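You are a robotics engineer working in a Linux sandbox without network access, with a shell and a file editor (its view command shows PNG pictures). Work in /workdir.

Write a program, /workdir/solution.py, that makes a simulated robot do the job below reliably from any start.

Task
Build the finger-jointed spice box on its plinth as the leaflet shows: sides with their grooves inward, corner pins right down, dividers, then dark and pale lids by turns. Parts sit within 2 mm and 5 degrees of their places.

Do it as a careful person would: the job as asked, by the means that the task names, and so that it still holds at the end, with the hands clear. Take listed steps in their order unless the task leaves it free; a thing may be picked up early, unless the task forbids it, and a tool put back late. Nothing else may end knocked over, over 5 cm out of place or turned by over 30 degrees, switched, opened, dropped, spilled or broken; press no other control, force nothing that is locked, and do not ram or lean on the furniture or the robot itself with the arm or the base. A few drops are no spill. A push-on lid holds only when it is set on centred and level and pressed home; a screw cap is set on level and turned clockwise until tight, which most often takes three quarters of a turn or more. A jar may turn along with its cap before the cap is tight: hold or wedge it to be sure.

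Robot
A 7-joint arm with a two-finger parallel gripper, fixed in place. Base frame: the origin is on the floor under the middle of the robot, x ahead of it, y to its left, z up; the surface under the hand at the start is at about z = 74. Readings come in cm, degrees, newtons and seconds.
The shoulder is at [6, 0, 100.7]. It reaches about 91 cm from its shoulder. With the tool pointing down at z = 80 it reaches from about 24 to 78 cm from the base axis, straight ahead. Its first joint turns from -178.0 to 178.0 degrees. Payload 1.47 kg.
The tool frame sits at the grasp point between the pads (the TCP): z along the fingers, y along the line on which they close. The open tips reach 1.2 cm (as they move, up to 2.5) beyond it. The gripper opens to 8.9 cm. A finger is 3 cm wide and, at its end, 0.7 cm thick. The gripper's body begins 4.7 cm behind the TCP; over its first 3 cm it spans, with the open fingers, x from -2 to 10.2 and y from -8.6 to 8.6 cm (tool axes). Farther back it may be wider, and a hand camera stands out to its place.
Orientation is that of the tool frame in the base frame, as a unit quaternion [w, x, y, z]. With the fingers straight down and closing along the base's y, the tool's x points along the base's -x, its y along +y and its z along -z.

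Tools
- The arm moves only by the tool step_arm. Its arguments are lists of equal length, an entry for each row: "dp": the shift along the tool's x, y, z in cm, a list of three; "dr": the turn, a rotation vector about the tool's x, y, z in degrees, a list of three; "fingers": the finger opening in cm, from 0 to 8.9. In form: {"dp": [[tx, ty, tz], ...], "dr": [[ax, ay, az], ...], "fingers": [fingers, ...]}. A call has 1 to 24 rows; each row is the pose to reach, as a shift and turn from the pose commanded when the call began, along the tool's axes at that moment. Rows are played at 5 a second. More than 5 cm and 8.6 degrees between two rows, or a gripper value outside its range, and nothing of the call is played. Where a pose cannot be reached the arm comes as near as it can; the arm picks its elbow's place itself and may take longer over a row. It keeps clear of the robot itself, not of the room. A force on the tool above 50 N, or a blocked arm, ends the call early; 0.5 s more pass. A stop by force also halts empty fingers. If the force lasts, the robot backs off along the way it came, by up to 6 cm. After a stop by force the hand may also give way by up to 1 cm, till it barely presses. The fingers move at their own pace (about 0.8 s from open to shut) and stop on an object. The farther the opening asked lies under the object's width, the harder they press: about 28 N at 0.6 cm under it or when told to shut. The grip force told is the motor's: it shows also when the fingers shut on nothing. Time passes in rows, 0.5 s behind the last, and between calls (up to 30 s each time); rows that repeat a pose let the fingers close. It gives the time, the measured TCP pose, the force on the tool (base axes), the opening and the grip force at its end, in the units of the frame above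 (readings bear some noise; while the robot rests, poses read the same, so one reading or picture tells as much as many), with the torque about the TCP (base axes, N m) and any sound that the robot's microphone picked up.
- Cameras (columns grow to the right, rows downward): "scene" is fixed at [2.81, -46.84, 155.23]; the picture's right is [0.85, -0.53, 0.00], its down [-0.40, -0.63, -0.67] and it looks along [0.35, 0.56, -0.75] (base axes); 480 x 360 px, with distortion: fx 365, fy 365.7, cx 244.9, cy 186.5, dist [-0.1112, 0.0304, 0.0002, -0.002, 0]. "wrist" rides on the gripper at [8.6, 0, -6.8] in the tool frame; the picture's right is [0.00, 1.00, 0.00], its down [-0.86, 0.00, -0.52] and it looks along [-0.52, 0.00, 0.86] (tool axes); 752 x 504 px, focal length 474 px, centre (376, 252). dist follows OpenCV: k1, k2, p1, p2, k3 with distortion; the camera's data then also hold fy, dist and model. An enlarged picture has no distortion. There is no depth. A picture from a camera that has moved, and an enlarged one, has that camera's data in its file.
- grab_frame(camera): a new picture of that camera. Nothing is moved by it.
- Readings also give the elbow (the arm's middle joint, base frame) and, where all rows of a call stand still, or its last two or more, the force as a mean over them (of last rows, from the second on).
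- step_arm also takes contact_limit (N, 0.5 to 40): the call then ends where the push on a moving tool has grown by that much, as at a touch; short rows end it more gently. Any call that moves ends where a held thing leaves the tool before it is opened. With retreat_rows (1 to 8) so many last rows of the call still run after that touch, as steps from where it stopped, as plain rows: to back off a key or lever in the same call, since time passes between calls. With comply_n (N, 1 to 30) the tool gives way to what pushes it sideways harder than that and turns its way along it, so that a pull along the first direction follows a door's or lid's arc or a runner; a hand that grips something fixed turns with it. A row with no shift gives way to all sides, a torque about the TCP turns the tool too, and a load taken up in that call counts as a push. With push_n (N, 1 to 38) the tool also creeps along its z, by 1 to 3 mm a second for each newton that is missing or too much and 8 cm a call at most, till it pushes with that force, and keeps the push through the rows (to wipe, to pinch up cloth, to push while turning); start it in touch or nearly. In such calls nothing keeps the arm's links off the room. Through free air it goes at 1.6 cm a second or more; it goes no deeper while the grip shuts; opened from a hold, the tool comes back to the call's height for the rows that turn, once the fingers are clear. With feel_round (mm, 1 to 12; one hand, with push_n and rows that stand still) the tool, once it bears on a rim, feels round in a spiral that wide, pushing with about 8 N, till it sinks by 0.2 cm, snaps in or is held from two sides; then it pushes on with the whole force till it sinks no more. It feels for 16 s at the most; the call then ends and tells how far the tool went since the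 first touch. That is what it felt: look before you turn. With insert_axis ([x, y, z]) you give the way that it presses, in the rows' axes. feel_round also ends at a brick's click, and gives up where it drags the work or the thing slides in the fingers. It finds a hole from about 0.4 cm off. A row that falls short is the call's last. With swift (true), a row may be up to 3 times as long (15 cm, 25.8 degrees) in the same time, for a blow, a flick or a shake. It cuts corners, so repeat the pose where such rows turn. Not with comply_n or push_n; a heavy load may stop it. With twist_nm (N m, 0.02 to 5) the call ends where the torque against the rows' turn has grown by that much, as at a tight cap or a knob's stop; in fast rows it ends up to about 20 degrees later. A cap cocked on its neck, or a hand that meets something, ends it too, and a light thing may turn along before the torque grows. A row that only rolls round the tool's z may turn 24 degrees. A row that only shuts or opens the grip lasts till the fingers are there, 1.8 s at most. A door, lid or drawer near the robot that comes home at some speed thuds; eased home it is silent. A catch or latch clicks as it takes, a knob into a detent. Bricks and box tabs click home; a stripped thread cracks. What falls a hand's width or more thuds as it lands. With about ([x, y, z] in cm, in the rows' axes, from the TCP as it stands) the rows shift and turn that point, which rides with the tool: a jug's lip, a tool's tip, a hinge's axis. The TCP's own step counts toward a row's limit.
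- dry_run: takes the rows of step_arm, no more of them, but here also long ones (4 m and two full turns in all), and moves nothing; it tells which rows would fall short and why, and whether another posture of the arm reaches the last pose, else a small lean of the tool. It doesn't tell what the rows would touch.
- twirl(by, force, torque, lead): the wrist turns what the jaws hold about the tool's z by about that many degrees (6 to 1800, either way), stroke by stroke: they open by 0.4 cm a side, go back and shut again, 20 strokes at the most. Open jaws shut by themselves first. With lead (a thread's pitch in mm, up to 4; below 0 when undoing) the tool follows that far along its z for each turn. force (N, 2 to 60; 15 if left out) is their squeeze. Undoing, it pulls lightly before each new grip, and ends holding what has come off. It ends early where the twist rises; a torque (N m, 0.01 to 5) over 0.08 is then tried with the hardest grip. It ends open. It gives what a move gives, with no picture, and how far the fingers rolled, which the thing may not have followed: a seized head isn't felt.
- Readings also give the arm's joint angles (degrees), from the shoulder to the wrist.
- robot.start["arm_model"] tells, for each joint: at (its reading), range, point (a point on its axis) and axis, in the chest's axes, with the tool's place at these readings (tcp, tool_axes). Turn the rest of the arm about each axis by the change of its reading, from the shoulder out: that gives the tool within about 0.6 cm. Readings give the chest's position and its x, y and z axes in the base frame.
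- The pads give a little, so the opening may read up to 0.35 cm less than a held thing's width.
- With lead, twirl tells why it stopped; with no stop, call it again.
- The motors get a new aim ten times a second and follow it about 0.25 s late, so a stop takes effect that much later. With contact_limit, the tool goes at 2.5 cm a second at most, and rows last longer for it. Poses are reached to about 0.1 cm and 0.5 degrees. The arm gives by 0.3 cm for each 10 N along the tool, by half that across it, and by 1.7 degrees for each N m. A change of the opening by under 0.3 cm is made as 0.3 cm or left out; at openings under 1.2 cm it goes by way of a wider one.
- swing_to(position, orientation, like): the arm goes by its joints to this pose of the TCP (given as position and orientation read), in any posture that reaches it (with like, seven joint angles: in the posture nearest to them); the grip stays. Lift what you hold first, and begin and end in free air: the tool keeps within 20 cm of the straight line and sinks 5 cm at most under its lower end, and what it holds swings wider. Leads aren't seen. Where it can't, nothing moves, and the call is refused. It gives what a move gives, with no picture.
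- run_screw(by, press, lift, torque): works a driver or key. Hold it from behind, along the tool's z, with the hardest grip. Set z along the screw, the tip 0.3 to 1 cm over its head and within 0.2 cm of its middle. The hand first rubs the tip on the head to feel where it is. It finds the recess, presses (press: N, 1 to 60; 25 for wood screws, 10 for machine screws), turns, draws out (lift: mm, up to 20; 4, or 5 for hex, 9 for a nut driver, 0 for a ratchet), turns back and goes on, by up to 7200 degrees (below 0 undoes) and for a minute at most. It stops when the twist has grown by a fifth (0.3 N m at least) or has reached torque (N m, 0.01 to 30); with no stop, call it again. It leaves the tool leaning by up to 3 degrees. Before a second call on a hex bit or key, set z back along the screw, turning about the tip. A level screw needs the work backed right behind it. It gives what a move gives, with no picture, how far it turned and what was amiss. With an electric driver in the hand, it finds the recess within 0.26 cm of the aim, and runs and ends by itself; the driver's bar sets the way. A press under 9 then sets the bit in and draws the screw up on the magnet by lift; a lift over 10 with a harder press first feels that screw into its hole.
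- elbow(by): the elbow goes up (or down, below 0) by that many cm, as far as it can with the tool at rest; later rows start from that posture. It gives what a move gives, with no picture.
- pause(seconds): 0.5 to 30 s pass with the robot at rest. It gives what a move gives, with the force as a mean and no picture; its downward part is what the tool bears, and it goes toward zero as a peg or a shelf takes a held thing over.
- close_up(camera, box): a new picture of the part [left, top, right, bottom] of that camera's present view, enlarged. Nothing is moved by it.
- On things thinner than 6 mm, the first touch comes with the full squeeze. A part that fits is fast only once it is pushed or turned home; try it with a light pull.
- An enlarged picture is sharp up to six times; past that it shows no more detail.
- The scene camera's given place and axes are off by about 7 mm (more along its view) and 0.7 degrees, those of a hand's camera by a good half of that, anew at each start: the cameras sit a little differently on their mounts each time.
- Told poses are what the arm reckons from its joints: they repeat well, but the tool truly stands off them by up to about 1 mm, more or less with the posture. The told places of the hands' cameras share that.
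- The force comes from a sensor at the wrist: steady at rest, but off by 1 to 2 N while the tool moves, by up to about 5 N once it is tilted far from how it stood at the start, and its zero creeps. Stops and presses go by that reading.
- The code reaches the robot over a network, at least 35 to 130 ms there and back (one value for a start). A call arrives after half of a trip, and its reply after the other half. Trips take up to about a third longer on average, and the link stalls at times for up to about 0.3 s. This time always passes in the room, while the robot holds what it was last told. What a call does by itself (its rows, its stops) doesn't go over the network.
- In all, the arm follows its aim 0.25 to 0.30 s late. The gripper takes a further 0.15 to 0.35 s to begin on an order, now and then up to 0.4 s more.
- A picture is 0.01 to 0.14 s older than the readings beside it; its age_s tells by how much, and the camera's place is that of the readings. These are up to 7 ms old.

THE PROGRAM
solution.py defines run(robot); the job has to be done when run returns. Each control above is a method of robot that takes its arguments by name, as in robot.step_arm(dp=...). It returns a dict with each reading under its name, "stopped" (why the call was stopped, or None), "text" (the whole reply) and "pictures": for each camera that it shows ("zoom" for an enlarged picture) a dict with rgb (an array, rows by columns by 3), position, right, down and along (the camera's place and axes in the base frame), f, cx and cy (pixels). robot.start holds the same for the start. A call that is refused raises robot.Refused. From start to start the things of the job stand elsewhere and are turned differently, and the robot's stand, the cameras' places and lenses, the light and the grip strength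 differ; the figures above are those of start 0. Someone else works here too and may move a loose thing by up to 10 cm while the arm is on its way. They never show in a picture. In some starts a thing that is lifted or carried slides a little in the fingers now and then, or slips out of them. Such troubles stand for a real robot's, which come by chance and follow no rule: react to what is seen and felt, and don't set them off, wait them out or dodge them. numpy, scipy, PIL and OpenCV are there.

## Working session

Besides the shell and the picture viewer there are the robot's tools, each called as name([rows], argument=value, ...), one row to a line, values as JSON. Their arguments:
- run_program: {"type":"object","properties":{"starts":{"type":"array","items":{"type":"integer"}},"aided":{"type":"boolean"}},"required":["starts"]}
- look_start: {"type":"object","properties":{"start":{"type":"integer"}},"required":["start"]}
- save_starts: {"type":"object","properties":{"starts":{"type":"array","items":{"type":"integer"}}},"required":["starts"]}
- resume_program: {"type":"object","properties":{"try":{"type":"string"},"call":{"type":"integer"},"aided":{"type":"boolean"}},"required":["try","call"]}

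Start 0 reads:
t: 0.0
position: [44.47, -12.87, 100.06]
orientation: [0.0, -0.001, 1.0, 0.0]
contact_force: [0.0, 0.0, 0.0]
wrist_torque: [0.0, 0.0, 0.0]
width: 8.88
grip_force: 0.1
joint angles: [-103.3, -46.2, 64.5, 122.4, 40.9, 83.8, 126.7]
elbow: [15.11, 17.99, 122.59]
chest position: [0.01, 0.01, 100.7]
chest axes: [[1.0, 0.0004, 0.0], [-0.0004, 1.0, 0.0], [0.0, 0.0, 1.0]]
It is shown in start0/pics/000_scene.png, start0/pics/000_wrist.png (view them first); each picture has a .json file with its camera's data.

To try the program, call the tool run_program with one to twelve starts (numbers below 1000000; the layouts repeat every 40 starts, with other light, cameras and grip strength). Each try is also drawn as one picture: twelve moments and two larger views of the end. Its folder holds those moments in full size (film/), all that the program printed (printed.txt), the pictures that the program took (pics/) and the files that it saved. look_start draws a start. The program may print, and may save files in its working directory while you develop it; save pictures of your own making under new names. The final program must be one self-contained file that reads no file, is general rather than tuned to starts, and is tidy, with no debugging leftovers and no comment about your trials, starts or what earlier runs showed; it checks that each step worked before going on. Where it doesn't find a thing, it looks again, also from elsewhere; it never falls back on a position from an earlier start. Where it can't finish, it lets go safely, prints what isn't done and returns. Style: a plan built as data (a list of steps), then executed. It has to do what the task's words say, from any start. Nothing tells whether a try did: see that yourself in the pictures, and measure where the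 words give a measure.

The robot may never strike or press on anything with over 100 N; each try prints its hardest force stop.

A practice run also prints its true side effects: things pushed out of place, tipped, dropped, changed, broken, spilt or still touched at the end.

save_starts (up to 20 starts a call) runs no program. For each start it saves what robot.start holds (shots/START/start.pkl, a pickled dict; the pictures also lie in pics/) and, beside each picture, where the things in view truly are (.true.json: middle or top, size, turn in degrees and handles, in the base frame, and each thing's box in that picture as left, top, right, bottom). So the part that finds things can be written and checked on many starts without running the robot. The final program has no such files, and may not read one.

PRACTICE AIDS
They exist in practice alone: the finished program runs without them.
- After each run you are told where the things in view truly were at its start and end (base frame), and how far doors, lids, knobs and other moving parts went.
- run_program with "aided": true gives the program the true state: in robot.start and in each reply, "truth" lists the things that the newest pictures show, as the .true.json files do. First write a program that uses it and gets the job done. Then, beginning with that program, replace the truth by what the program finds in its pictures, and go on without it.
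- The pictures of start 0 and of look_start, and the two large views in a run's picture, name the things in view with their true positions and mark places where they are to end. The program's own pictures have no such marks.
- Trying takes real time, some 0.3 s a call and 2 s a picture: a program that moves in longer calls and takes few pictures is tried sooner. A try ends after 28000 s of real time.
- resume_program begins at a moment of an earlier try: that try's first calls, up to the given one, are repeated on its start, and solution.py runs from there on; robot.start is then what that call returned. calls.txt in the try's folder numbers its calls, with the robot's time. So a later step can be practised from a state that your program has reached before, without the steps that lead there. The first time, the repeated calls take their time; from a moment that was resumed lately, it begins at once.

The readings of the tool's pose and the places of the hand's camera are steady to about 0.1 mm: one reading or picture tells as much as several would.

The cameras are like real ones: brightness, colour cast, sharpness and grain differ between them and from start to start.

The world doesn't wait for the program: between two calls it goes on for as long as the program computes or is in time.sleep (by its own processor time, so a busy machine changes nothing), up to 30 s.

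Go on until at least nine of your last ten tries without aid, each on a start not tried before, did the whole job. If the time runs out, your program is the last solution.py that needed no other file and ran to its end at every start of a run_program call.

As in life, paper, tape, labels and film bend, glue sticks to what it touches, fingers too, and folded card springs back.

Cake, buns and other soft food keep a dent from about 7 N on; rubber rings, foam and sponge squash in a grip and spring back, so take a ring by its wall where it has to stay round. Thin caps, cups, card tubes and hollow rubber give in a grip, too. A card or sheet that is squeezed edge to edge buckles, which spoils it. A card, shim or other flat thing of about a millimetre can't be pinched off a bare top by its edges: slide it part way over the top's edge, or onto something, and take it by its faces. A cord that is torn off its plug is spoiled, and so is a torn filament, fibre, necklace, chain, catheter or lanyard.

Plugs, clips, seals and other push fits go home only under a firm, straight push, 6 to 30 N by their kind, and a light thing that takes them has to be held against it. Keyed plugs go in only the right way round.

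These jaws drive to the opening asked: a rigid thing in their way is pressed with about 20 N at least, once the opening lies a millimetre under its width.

```bash
cd /workdir; ls -laR . | head -50; cat start0/pics/*.json; nproc; free -g; python3 -c "import cv2, scipy, numpy; print(cv2.__version__, scipy.__version__, numpy.__version__)"
```

```text
.:
total 16
drwxr-xr-x  4 agent agent 4096 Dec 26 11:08 .
drwxr-xr-x 22 root  root  4096 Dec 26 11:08 ..
drwxr-xr-x  2 agent agent 4096 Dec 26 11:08 pics
drwxr-xr-x  3 agent agent 4096 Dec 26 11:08 start0

./pics:
total 8
drwxr-xr-x 2 agent agent 4096 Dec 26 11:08 .
drwxr-xr-x 4 agent agent 4096 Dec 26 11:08 ..

./start0:
total 12
drwxr-xr-x 3 agent agent 4096 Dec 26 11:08 .
drwxr-xr-x 4 agent agent 4096 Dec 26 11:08 ..
drwxr-xr-x 2 agent agent 4096 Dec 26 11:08 pics

./start0/pics:
total 860
drwxr-xr-x 2 agent agent   4096 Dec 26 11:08 .
drwxr-xr-x 3 agent agent   4096 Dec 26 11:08 ..
-rw-r--r-- 1 agent agent    273 Jan  1  1970 000_scene.json
-rw-r--r-- 1 agent agent 274257 Jan  1  1970 000_scene.png
-rw-r--r-- 1 agent agent    192 Jan  1  1970 000_wrist.json
-rw-r--r-- 1 agent agent 589118 Jan  1  1970 000_wrist.png
{"position": [2.81, -46.84, 155.23], "right": [0.8482, -0.5296, 0.0], "down": [-0.3955, -0.6334, -0.6652], "along": [0.3523, 0.5642, -0.7467], "f": 365.0, "cx": 244.9, "cy": 186.5, "fy": 365.7, "dist": [-0.1112, 0.0304, 0.0002, -0.002, 0], "model": "radial", "age_s": 0.04}{"position": [35.81, -12.86, 106.71], "right": [-0.0014, 1.0, 0.0003], "down": [0.8562, 0.001, 0.5168], "along": [0.5168, 0.001, -0.8562], "f": 473.6, "cx": 376.0, "cy": 252.0, "age_s": 0.017}2
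               total        used        free      shared  buff/cache   available
Mem:               3           0           3           0           0           3
Swap:              0           0           0
4.12.0 1.16.1 2.3.5
```

View /workdir/start0/pics/000_scene.png

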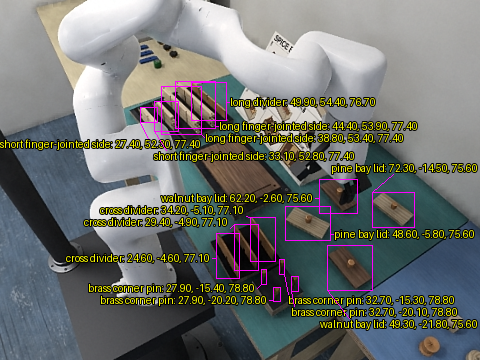

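View /workdir/start0/pics/000_wrist.png

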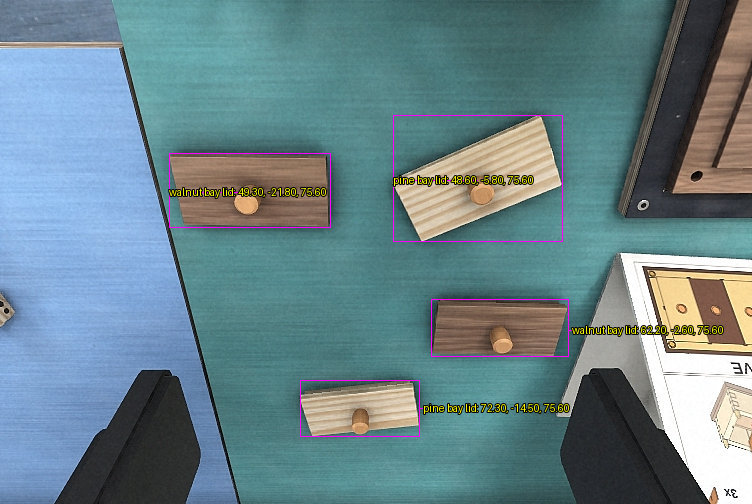

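save_starts(starts=[0,1,2,3,4,5,6,7,8,9,10,11,12,13,14,15,16,17,18,19])

```text
shots/0: start.pkl, pics/000_scene.true.json, pics/000_wrist.true.json
shots/1: start.pkl, pics/000_scene.true.json, pics/000_wrist.true.json
shots/2: start.pkl, pics/000_scene.true.json, pics/000_wrist.true.json
shots/3: start.pkl, pics/000_scene.true.json, pics/000_wrist.true.json
shots/4: start.pkl, pics/000_scene.true.json, pics/000_wrist.true.json
shots/5: start.pkl, pics/000_scene.true.json, pics/000_wrist.true.json
shots/6: start.pkl, pics/000_scene.true.json, pics/000_wrist.true.json
shots/7: start.pkl, pics/000_scene.true.json, pics/000_wrist.true.json
shots/8: start.pkl, pics/000_scene.true.json, pics/000_wrist.true.json
shots/9: start.pkl, pics/000_scene.true.json, pics/000_wrist.true.json
shots/10: start.pkl, pics/000_scene.true.json, pics/000_wrist.true.json
shots/11: start.pkl, pics/000_scene.true.json, pics/000_wrist.true.json
shots/12: start.pkl, pics/000_scene.true.json, pics/000_wrist.true.json
shots/13: start.pkl, pics/000_scene.true.json, pics/000_wrist.true.json
shots/14: start.pkl, pics/000_scene.true.json, pics/000_wrist.true.json
shots/15: start.pkl, pics/000_scene.true.json, pics/000_wrist.true.json
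shots/16: start.pkl, pics/000_scene.true.json, pics/000_wrist.true.json
shots/17: start.pkl, pics/000_scene.true.json, pics/000_wrist.true.json
shots/18: start.pkl, pics/000_scene.true.json, pics/000_wrist.true.json
shots/19: start.pkl, pics/000_scene.true.json, pics/000_wrist.true.json
```

look_start(start=1)

```text
t: 0.0
position: [43.26, -16.44, 99.92]
orientation: [0.0, 0.0, 1.0, 0.0]
contact_force: [0.0, 0.0, 0.0]
wrist_torque: [0.0, 0.0, 0.0]
width: 8.87
grip_force: 0.1
joint angles: [-35.9, -13.3, 11.1, 125.3, 2.8, 67.8, 153.8]
elbow: [5.2, 1.81, 130.42]
chest position: [0.0, -0.01, 100.69]
chest axes: [[1.0, 0.0004, 0.0], [-0.0004, 1.0, 0.0], [0.0, 0.0, 1.0]]
pictures: runs/002_start1/pics/000_scene.png, runs/002_start1/pics/000_wrist.png
```

```bash
cd /workdir; ls -R shots/0 runs; cat shots/0/pics/000_scene.true.json; echo; cat shots/0/pics/000_wrist.true.json; python3 -c "
import pickle
d=pickle.load(open('shots/0/start.pkl','rb'))
for k,v in d.items():
    if k=='pictures':
        for c,p in v.items(): print(c,{a:(b if a!='rgb' else b.shape) for a,b in p.items()})
    else: print(k,v)
"
```

```text
runs:
002_start1

runs/002_start1:
pics

runs/002_start1/pics:
000_scene.json
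000_scene.png
000_wrist.json
000_wrist.png

shots/0:
pics
start.pkl

shots/0/pics:
000_scene.json
000_scene.png
000_scene.true.json
000_wrist.json
000_wrist.png
000_wrist.true.json
{"time_s": 0.0, "things": [{"name": "long finger-jointed side", "centre": [38.8, 53.4, 77.4], "size": [24.3, 1.4, 6.0], "yaw": 95.0, "tilt": 0, "foot_top_z": [74.4, 80.4], "box": [161, 86, 201, 134]}, {"name": "short finger-jointed side", "centre": [27.4, 52.3, 77.4], "size": [13.2, 1.4, 6.0], "yaw": 95.0, "tilt": 0, "foot_top_z": [74.4, 80.4], "box": [140, 107, 157, 122]}, {"name": "long finger-jointed side", "centre": [44.4, 53.9, 77.4], "size": [24.3, 1.4, 6.0], "yaw": 95.0, "tilt": 0, "foot_top_z": [74.4, 80.4], "box": [175, 81, 215, 128]}, {"name": "short finger-jointed side", "centre": [33.1, 52.8, 77.4], "size": [13.2, 1.4, 6.0], "yaw": 95.0, "tilt": 0, "foot_top_z": [74.4, 80.4], "box": [154, 101, 178, 131]}, {"name": "long divider", "centre": [49.9, 54.4, 76.7], "size": [22.1, 0.5, 4.7], "yaw": -85.0, "tilt": 0, "foot_top_z": [74.4, 79.1], "box": [191, 82, 226, 120]}, {"name": "cross divider", "centre": [24.6, -4.6, 77.1], "size": [11.0, 0.5, 5.5], "yaw": -93.0, "tilt": 0, "foot_top_z": [74.4, 79.9], "box": [216, 233, 239, 278]}, {"name": "cross divider", "centre": [29.4, -4.9, 77.1], "size": [11.0, 0.5, 5.5], "yaw": -93.0, "tilt": 0, "foot_top_z": [74.4, 79.9], "box": [234, 224, 258, 270]}, {"name": "cross divider", "centre": [34.2, -5.1, 77.1], "size": [11.0, 0.5, 5.5], "yaw": -93.0, "tilt": 0, "foot_top_z": [74.4, 79.9], "box": [250, 217, 275, 261]}, {"name": "brass corner pin", "centre": [27.9, -15.4, 78.8], "size": [1.1, 1.1, 8.5], "yaw": -89.0, "tilt": 0, "foot_top_z": [74.6, 83.1], "box": [261, 269, 266, 284]}, {"name": "brass corner pin", "centre": [32.7, -15.3, 78.8], "size":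 [1.1, 1.1, 8.5], "yaw": -89.0, "tilt": 0, "foot_top_z": [74.6, 83.1], "box": [279, 259, 284, 274]}, {"name": "brass corner pin", "centre": [27.9, -20.2, 78.8], "size": [1.1, 1.1, 8.5], "yaw": -89.0, "tilt": 0, "foot_top_z": [74.6, 83.1], "box": [273, 287, 280, 301]}, {"name": "brass corner pin", "centre": [32.7, -20.1, 78.8], "size": [1.1, 1.1, 8.5], "yaw": -89.0, "tilt": 0, "foot_top_z": [74.6, 83.1], "box": [291, 276, 298, 291]}, {"name": "walnut bay lid", "centre": [62.2, -2.6, 75.6], "size": [10.8, 5.4, 3.3], "yaw": -92.0, "tilt": 0, "foot_top_z": [74.0, 77.3], "box": [319, 179, 357, 213]}, {"name": "pine bay lid", "centre": [48.6, -5.8, 75.6], "size": [10.8, 5.4, 3.3], "yaw": -65.0, "tilt": 0, "foot_top_z": [74.0, 77.3], "box": [285, 206, 330, 240]}, {"name": "walnut bay lid", "centre": [49.3, -21.8, 75.6], "size": [10.8, 5.4, 3.3], "yaw": -91.0, "tilt": 0, "foot_top_z": [74.0, 77.3], "box": [327, 245, 372, 290]}, {"name": "pine bay lid", "centre": [72.3, -14.5, 75.6], "size": [10.8, 5.4, 3.3], "yaw": -82.0, "tilt": 0, "foot_top_z": [74.0, 77.3], "box": [372, 192, 414, 227]}]}
{"time_s": 0.0, "things": [{"name": "long finger-jointed side", "centre": [38.8, 53.4, 77.4], "size": [24.3, 1.4, 6.0], "yaw": 95.0, "tilt": 0, "foot_top_z": [74.4, 80.4]}, {"name": "short finger-jointed side", "centre": [27.4, 52.3, 77.4], "size": [13.2, 1.4, 6.0], "yaw": 95.0, "tilt": 0, "foot_top_z": [74.4, 80.4]}, {"name": "long finger-jointed side", "centre": [44.4, 53.9, 77.4], "size": [24.3, 1.4, 6.0], "yaw": 95.0, "tilt": 0, "foot_top_z": [74.4, 80.4]}, {"name": "short finger-jointed side", "centre": [33.1, 52.8, 77.4], "size": [13.2, 1.4, 6.0], "yaw": 95.0, "tilt": 0, "foot_top_z": [74.4, 80.4]}, {"name": "long divider", "centre": [49.9, 54.4, 76.7], "size": [22.1, 0.5, 4.7], "yaw":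 -85.0, "tilt": 0, "foot_top_z": [74.4, 79.1]}, {"name": "cross divider", "centre": [24.6, -4.6, 77.1], "size": [11.0, 0.5, 5.5], "yaw": -93.0, "tilt": 0, "foot_top_z": [74.4, 79.9]}, {"name": "cross divider", "centre": [29.4, -4.9, 77.1], "size": [11.0, 0.5, 5.5], "yaw": -93.0, "tilt": 0, "foot_top_z": [74.4, 79.9]}, {"name": "cross divider", "centre": [34.2, -5.1, 77.1], "size": [11.0, 0.5, 5.5], "yaw": -93.0, "tilt": 0, "foot_top_z": [74.4, 79.9]}, {"name": "brass corner pin", "centre": [27.9, -15.4, 78.8], "size": [1.1, 1.1, 8.5], "yaw": -89.0, "tilt": 0, "foot_top_z": [74.6, 83.1]}, {"name": "brass corner pin", "centre": [32.7, -15.3, 78.8], "size": [1.1, 1.1, 8.5], "yaw": -89.0, "tilt": 0, "foot_top_z": [74.6, 83.1]}, {"name": "brass corner pin", "centre": [27.9, -20.2, 78.8], "size": [1.1, 1.1, 8.5], "yaw": -89.0, "tilt": 0, "foot_top_z": [74.6, 83.1]}, {"name": "brass corner pin", "centre": [32.7, -20.1, 78.8], "size": [1.1, 1.1, 8.5], "yaw": -89.0, "tilt": 0, "foot_top_z": [74.6, 83.1]}, {"name": "walnut bay lid", "centre": [62.2, -2.6, 75.6], "size": [10.8, 5.4, 3.3], "yaw": -92.0, "tilt": 0, "foot_top_z": [74.0, 77.3], "box": [431, 299, 568, 356]}, {"name": "pine bay lid", "centre": [48.6, -5.8, 75.6], "size": [10.8, 5.4, 3.3], "yaw": -65.0, "tilt": 0, "foot_top_z": [74.0, 77.3], "box": [393, 115, 562, 241]}, {"name": "walnut bay lid", "centre": [49.3, -21.8, 75.6], "size": [10.8, 5.4, 3.3], "yaw": -91.0, "tilt": 0, "foot_top_z": [74.0, 77.3], "box": [169, 153, 330, 227]}, {"name": "pine bay lid", "centre": [72.3, -14.5, 75.6], "size": [10.8, 5.4, 3.3], "yaw": -82.0, "tilt": 0, "foot_top_z": [74.0, 77.3], "box": [300, 380, 419, 436]}]}stopped None
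text t: 0.0
position: [44.47, -12.87, 100.06]
orientation: [0.0, -0.001, 1.0, 0.0]
contact_force: [0.0, 0.0, 0.0]
wrist_torque: [0.0, 0.0, 0.0]
width: 8.88
grip_force: 0.1
joint angles: [-103.3, -46.2, 64.5, 122.4, 40.9, 83.8, 126.7]
elbow: [15.11, 17.99, 122.59]
chest position: [0.01, 0.01, 100.7]
chest axes: [[1.0, 0.0004, 0.0], [-0.0004, 1.0, 0.0], [0.0, 0.0, 1.0]]
t 0.0
position [44.47, -12.87, 100.06]
orientation [0.0, -0.001, 1.0, 0.0]
contact_force [0.0, 0.0, 0.0]
wrist_torque [0.0, 0.0, 0.0]
width 8.88
grip_force 0.1
joint angles [-103.3, -46.2, 64.5, 122.4, 40.9, 83.8, 126.7]
elbow [15.11, 17.99, 122.59]
chest position [0.01, 0.01, 100.7]
chest axes [[1.0, 0.0004, 0.0], [-0.0004, 1.0, 0.0], [0.0, 0.0, 1.0]]
scene {'position': array([  2.81, -46.84, 155.23]), 'right': array([ 0.8482, -0.5296,  0.    ]), 'down': array([-0.3955, -0.6334, -0.6652]), 'along': array([ 0.3523,  0.5642, -0.7467]), 'f': 365.0, 'cx': 244.9, 'cy': 186.5, 'fy': 365.7, 'dist': array([-0.1112,  0.0304,  0.0002, -0.002 ,  0.    ]), 'model': 'radial', 'age_s': 0.04, 'rgb': (360, 480, 3)}
wrist {'position': array([ 35.81, -12.86, 106.71]), 'right': array([-1.4e-03,  1.0e+00,  3.0e-04]), 'down': array([0.8562, 0.001 , 0.5168]), 'along': array([ 0.5168,  0.001 , -0.8562]), 'f': 473.6, 'cx': 376.0, 'cy': 252.0, 'age_s': 0.017, 'rgb': (504, 752, 3)}
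arm_model {'at': [-103.3, -46.16, 64.48, 122.39, 40.91, 83.76, 126.68], 'range': [[-175.0, 175.0], [-116.0, 118.0], [-175.0, 175.0], [-3.0, 181.0], [-175.0, 175.0], [-95.0, 178.0], [-175.0, 175.0]], 'point': [[6.0, 0.0, 0.0], [6.0, 0.0, 0.0], [10.86, 20.57, 20.29], [15.11, 17.95, 21.93], [39.93, -6.8, 24.03], [39.93, -6.8, 24.03], [44.48, -12.89, 14.33]], 'axis': [[0.0, 0.0, 1.0], [0.9732, -0.23, 0.0], [0.1659, 0.702, 0.6926], [0.563, 0.5092, -0.6509], [0.5948, -0.7965, -0.1086], [0.8013, 0.5983, 0.0001], [0.0001, -0.0001, -1.0]], 'slides': [False, False, False, False, False, False, False], 'tcp': [44.48, -12.89, -0.65], 'tool_axes': [[-1.0, -0.0012, -0.0001], [-0.0012, 1.0, -0.0001], [0.0001, -0.0001, -1.0]]}
```

View /workdir/runs/002_start1/pics/000_scene.png

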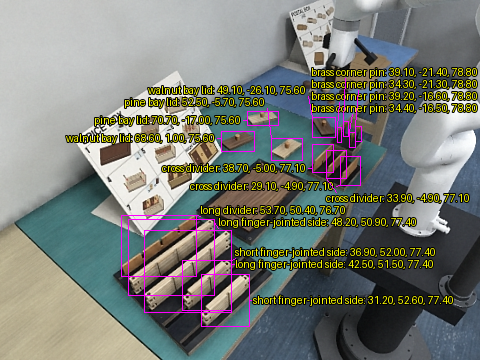

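save_starts(starts=[20,21,22,23,24,25,26,27,28,29,30,31,32,33,34,35,36,37,38,39])

```text
shots/20: start.pkl, pics/000_scene.true.json, pics/000_wrist.true.json
shots/21: start.pkl, pics/000_scene.true.json, pics/000_wrist.true.json
shots/22: start.pkl, pics/000_scene.true.json, pics/000_wrist.true.json
shots/23: start.pkl, pics/000_scene.true.json, pics/000_wrist.true.json
shots/24: start.pkl, pics/000_scene.true.json, pics/000_wrist.true.json
shots/25: start.pkl, pics/000_scene.true.json, pics/000_wrist.true.json
shots/26: start.pkl, pics/000_scene.true.json, pics/000_wrist.true.json
shots/27: start.pkl, pics/000_scene.true.json, pics/000_wrist.true.json
shots/28: start.pkl, pics/000_scene.true.json, pics/000_wrist.true.json
shots/29: start.pkl, pics/000_scene.true.json, pics/000_wrist.true.json
shots/30: start.pkl, pics/000_scene.true.json, pics/000_wrist.true.json
shots/31: start.pkl, pics/000_scene.true.json, pics/000_wrist.true.json
shots/32: start.pkl, pics/000_scene.true.json, pics/000_wrist.true.json
shots/33: start.pkl, pics/000_scene.true.json, pics/000_wrist.true.json
shots/34: start.pkl, pics/000_scene.true.json, pics/000_wrist.true.json
shots/35: start.pkl, pics/000_scene.true.json, pics/000_wrist.true.json
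shots/36: start.pkl, pics/000_scene.true.json, pics/000_wrist.true.json
shots/37: start.pkl, pics/000_scene.true.json, pics/000_wrist.true.json
shots/38: start.pkl, pics/000_scene.true.json, pics/000_wrist.true.json
shots/39: start.pkl, pics/000_scene.true.json, pics/000_wrist.true.json
```

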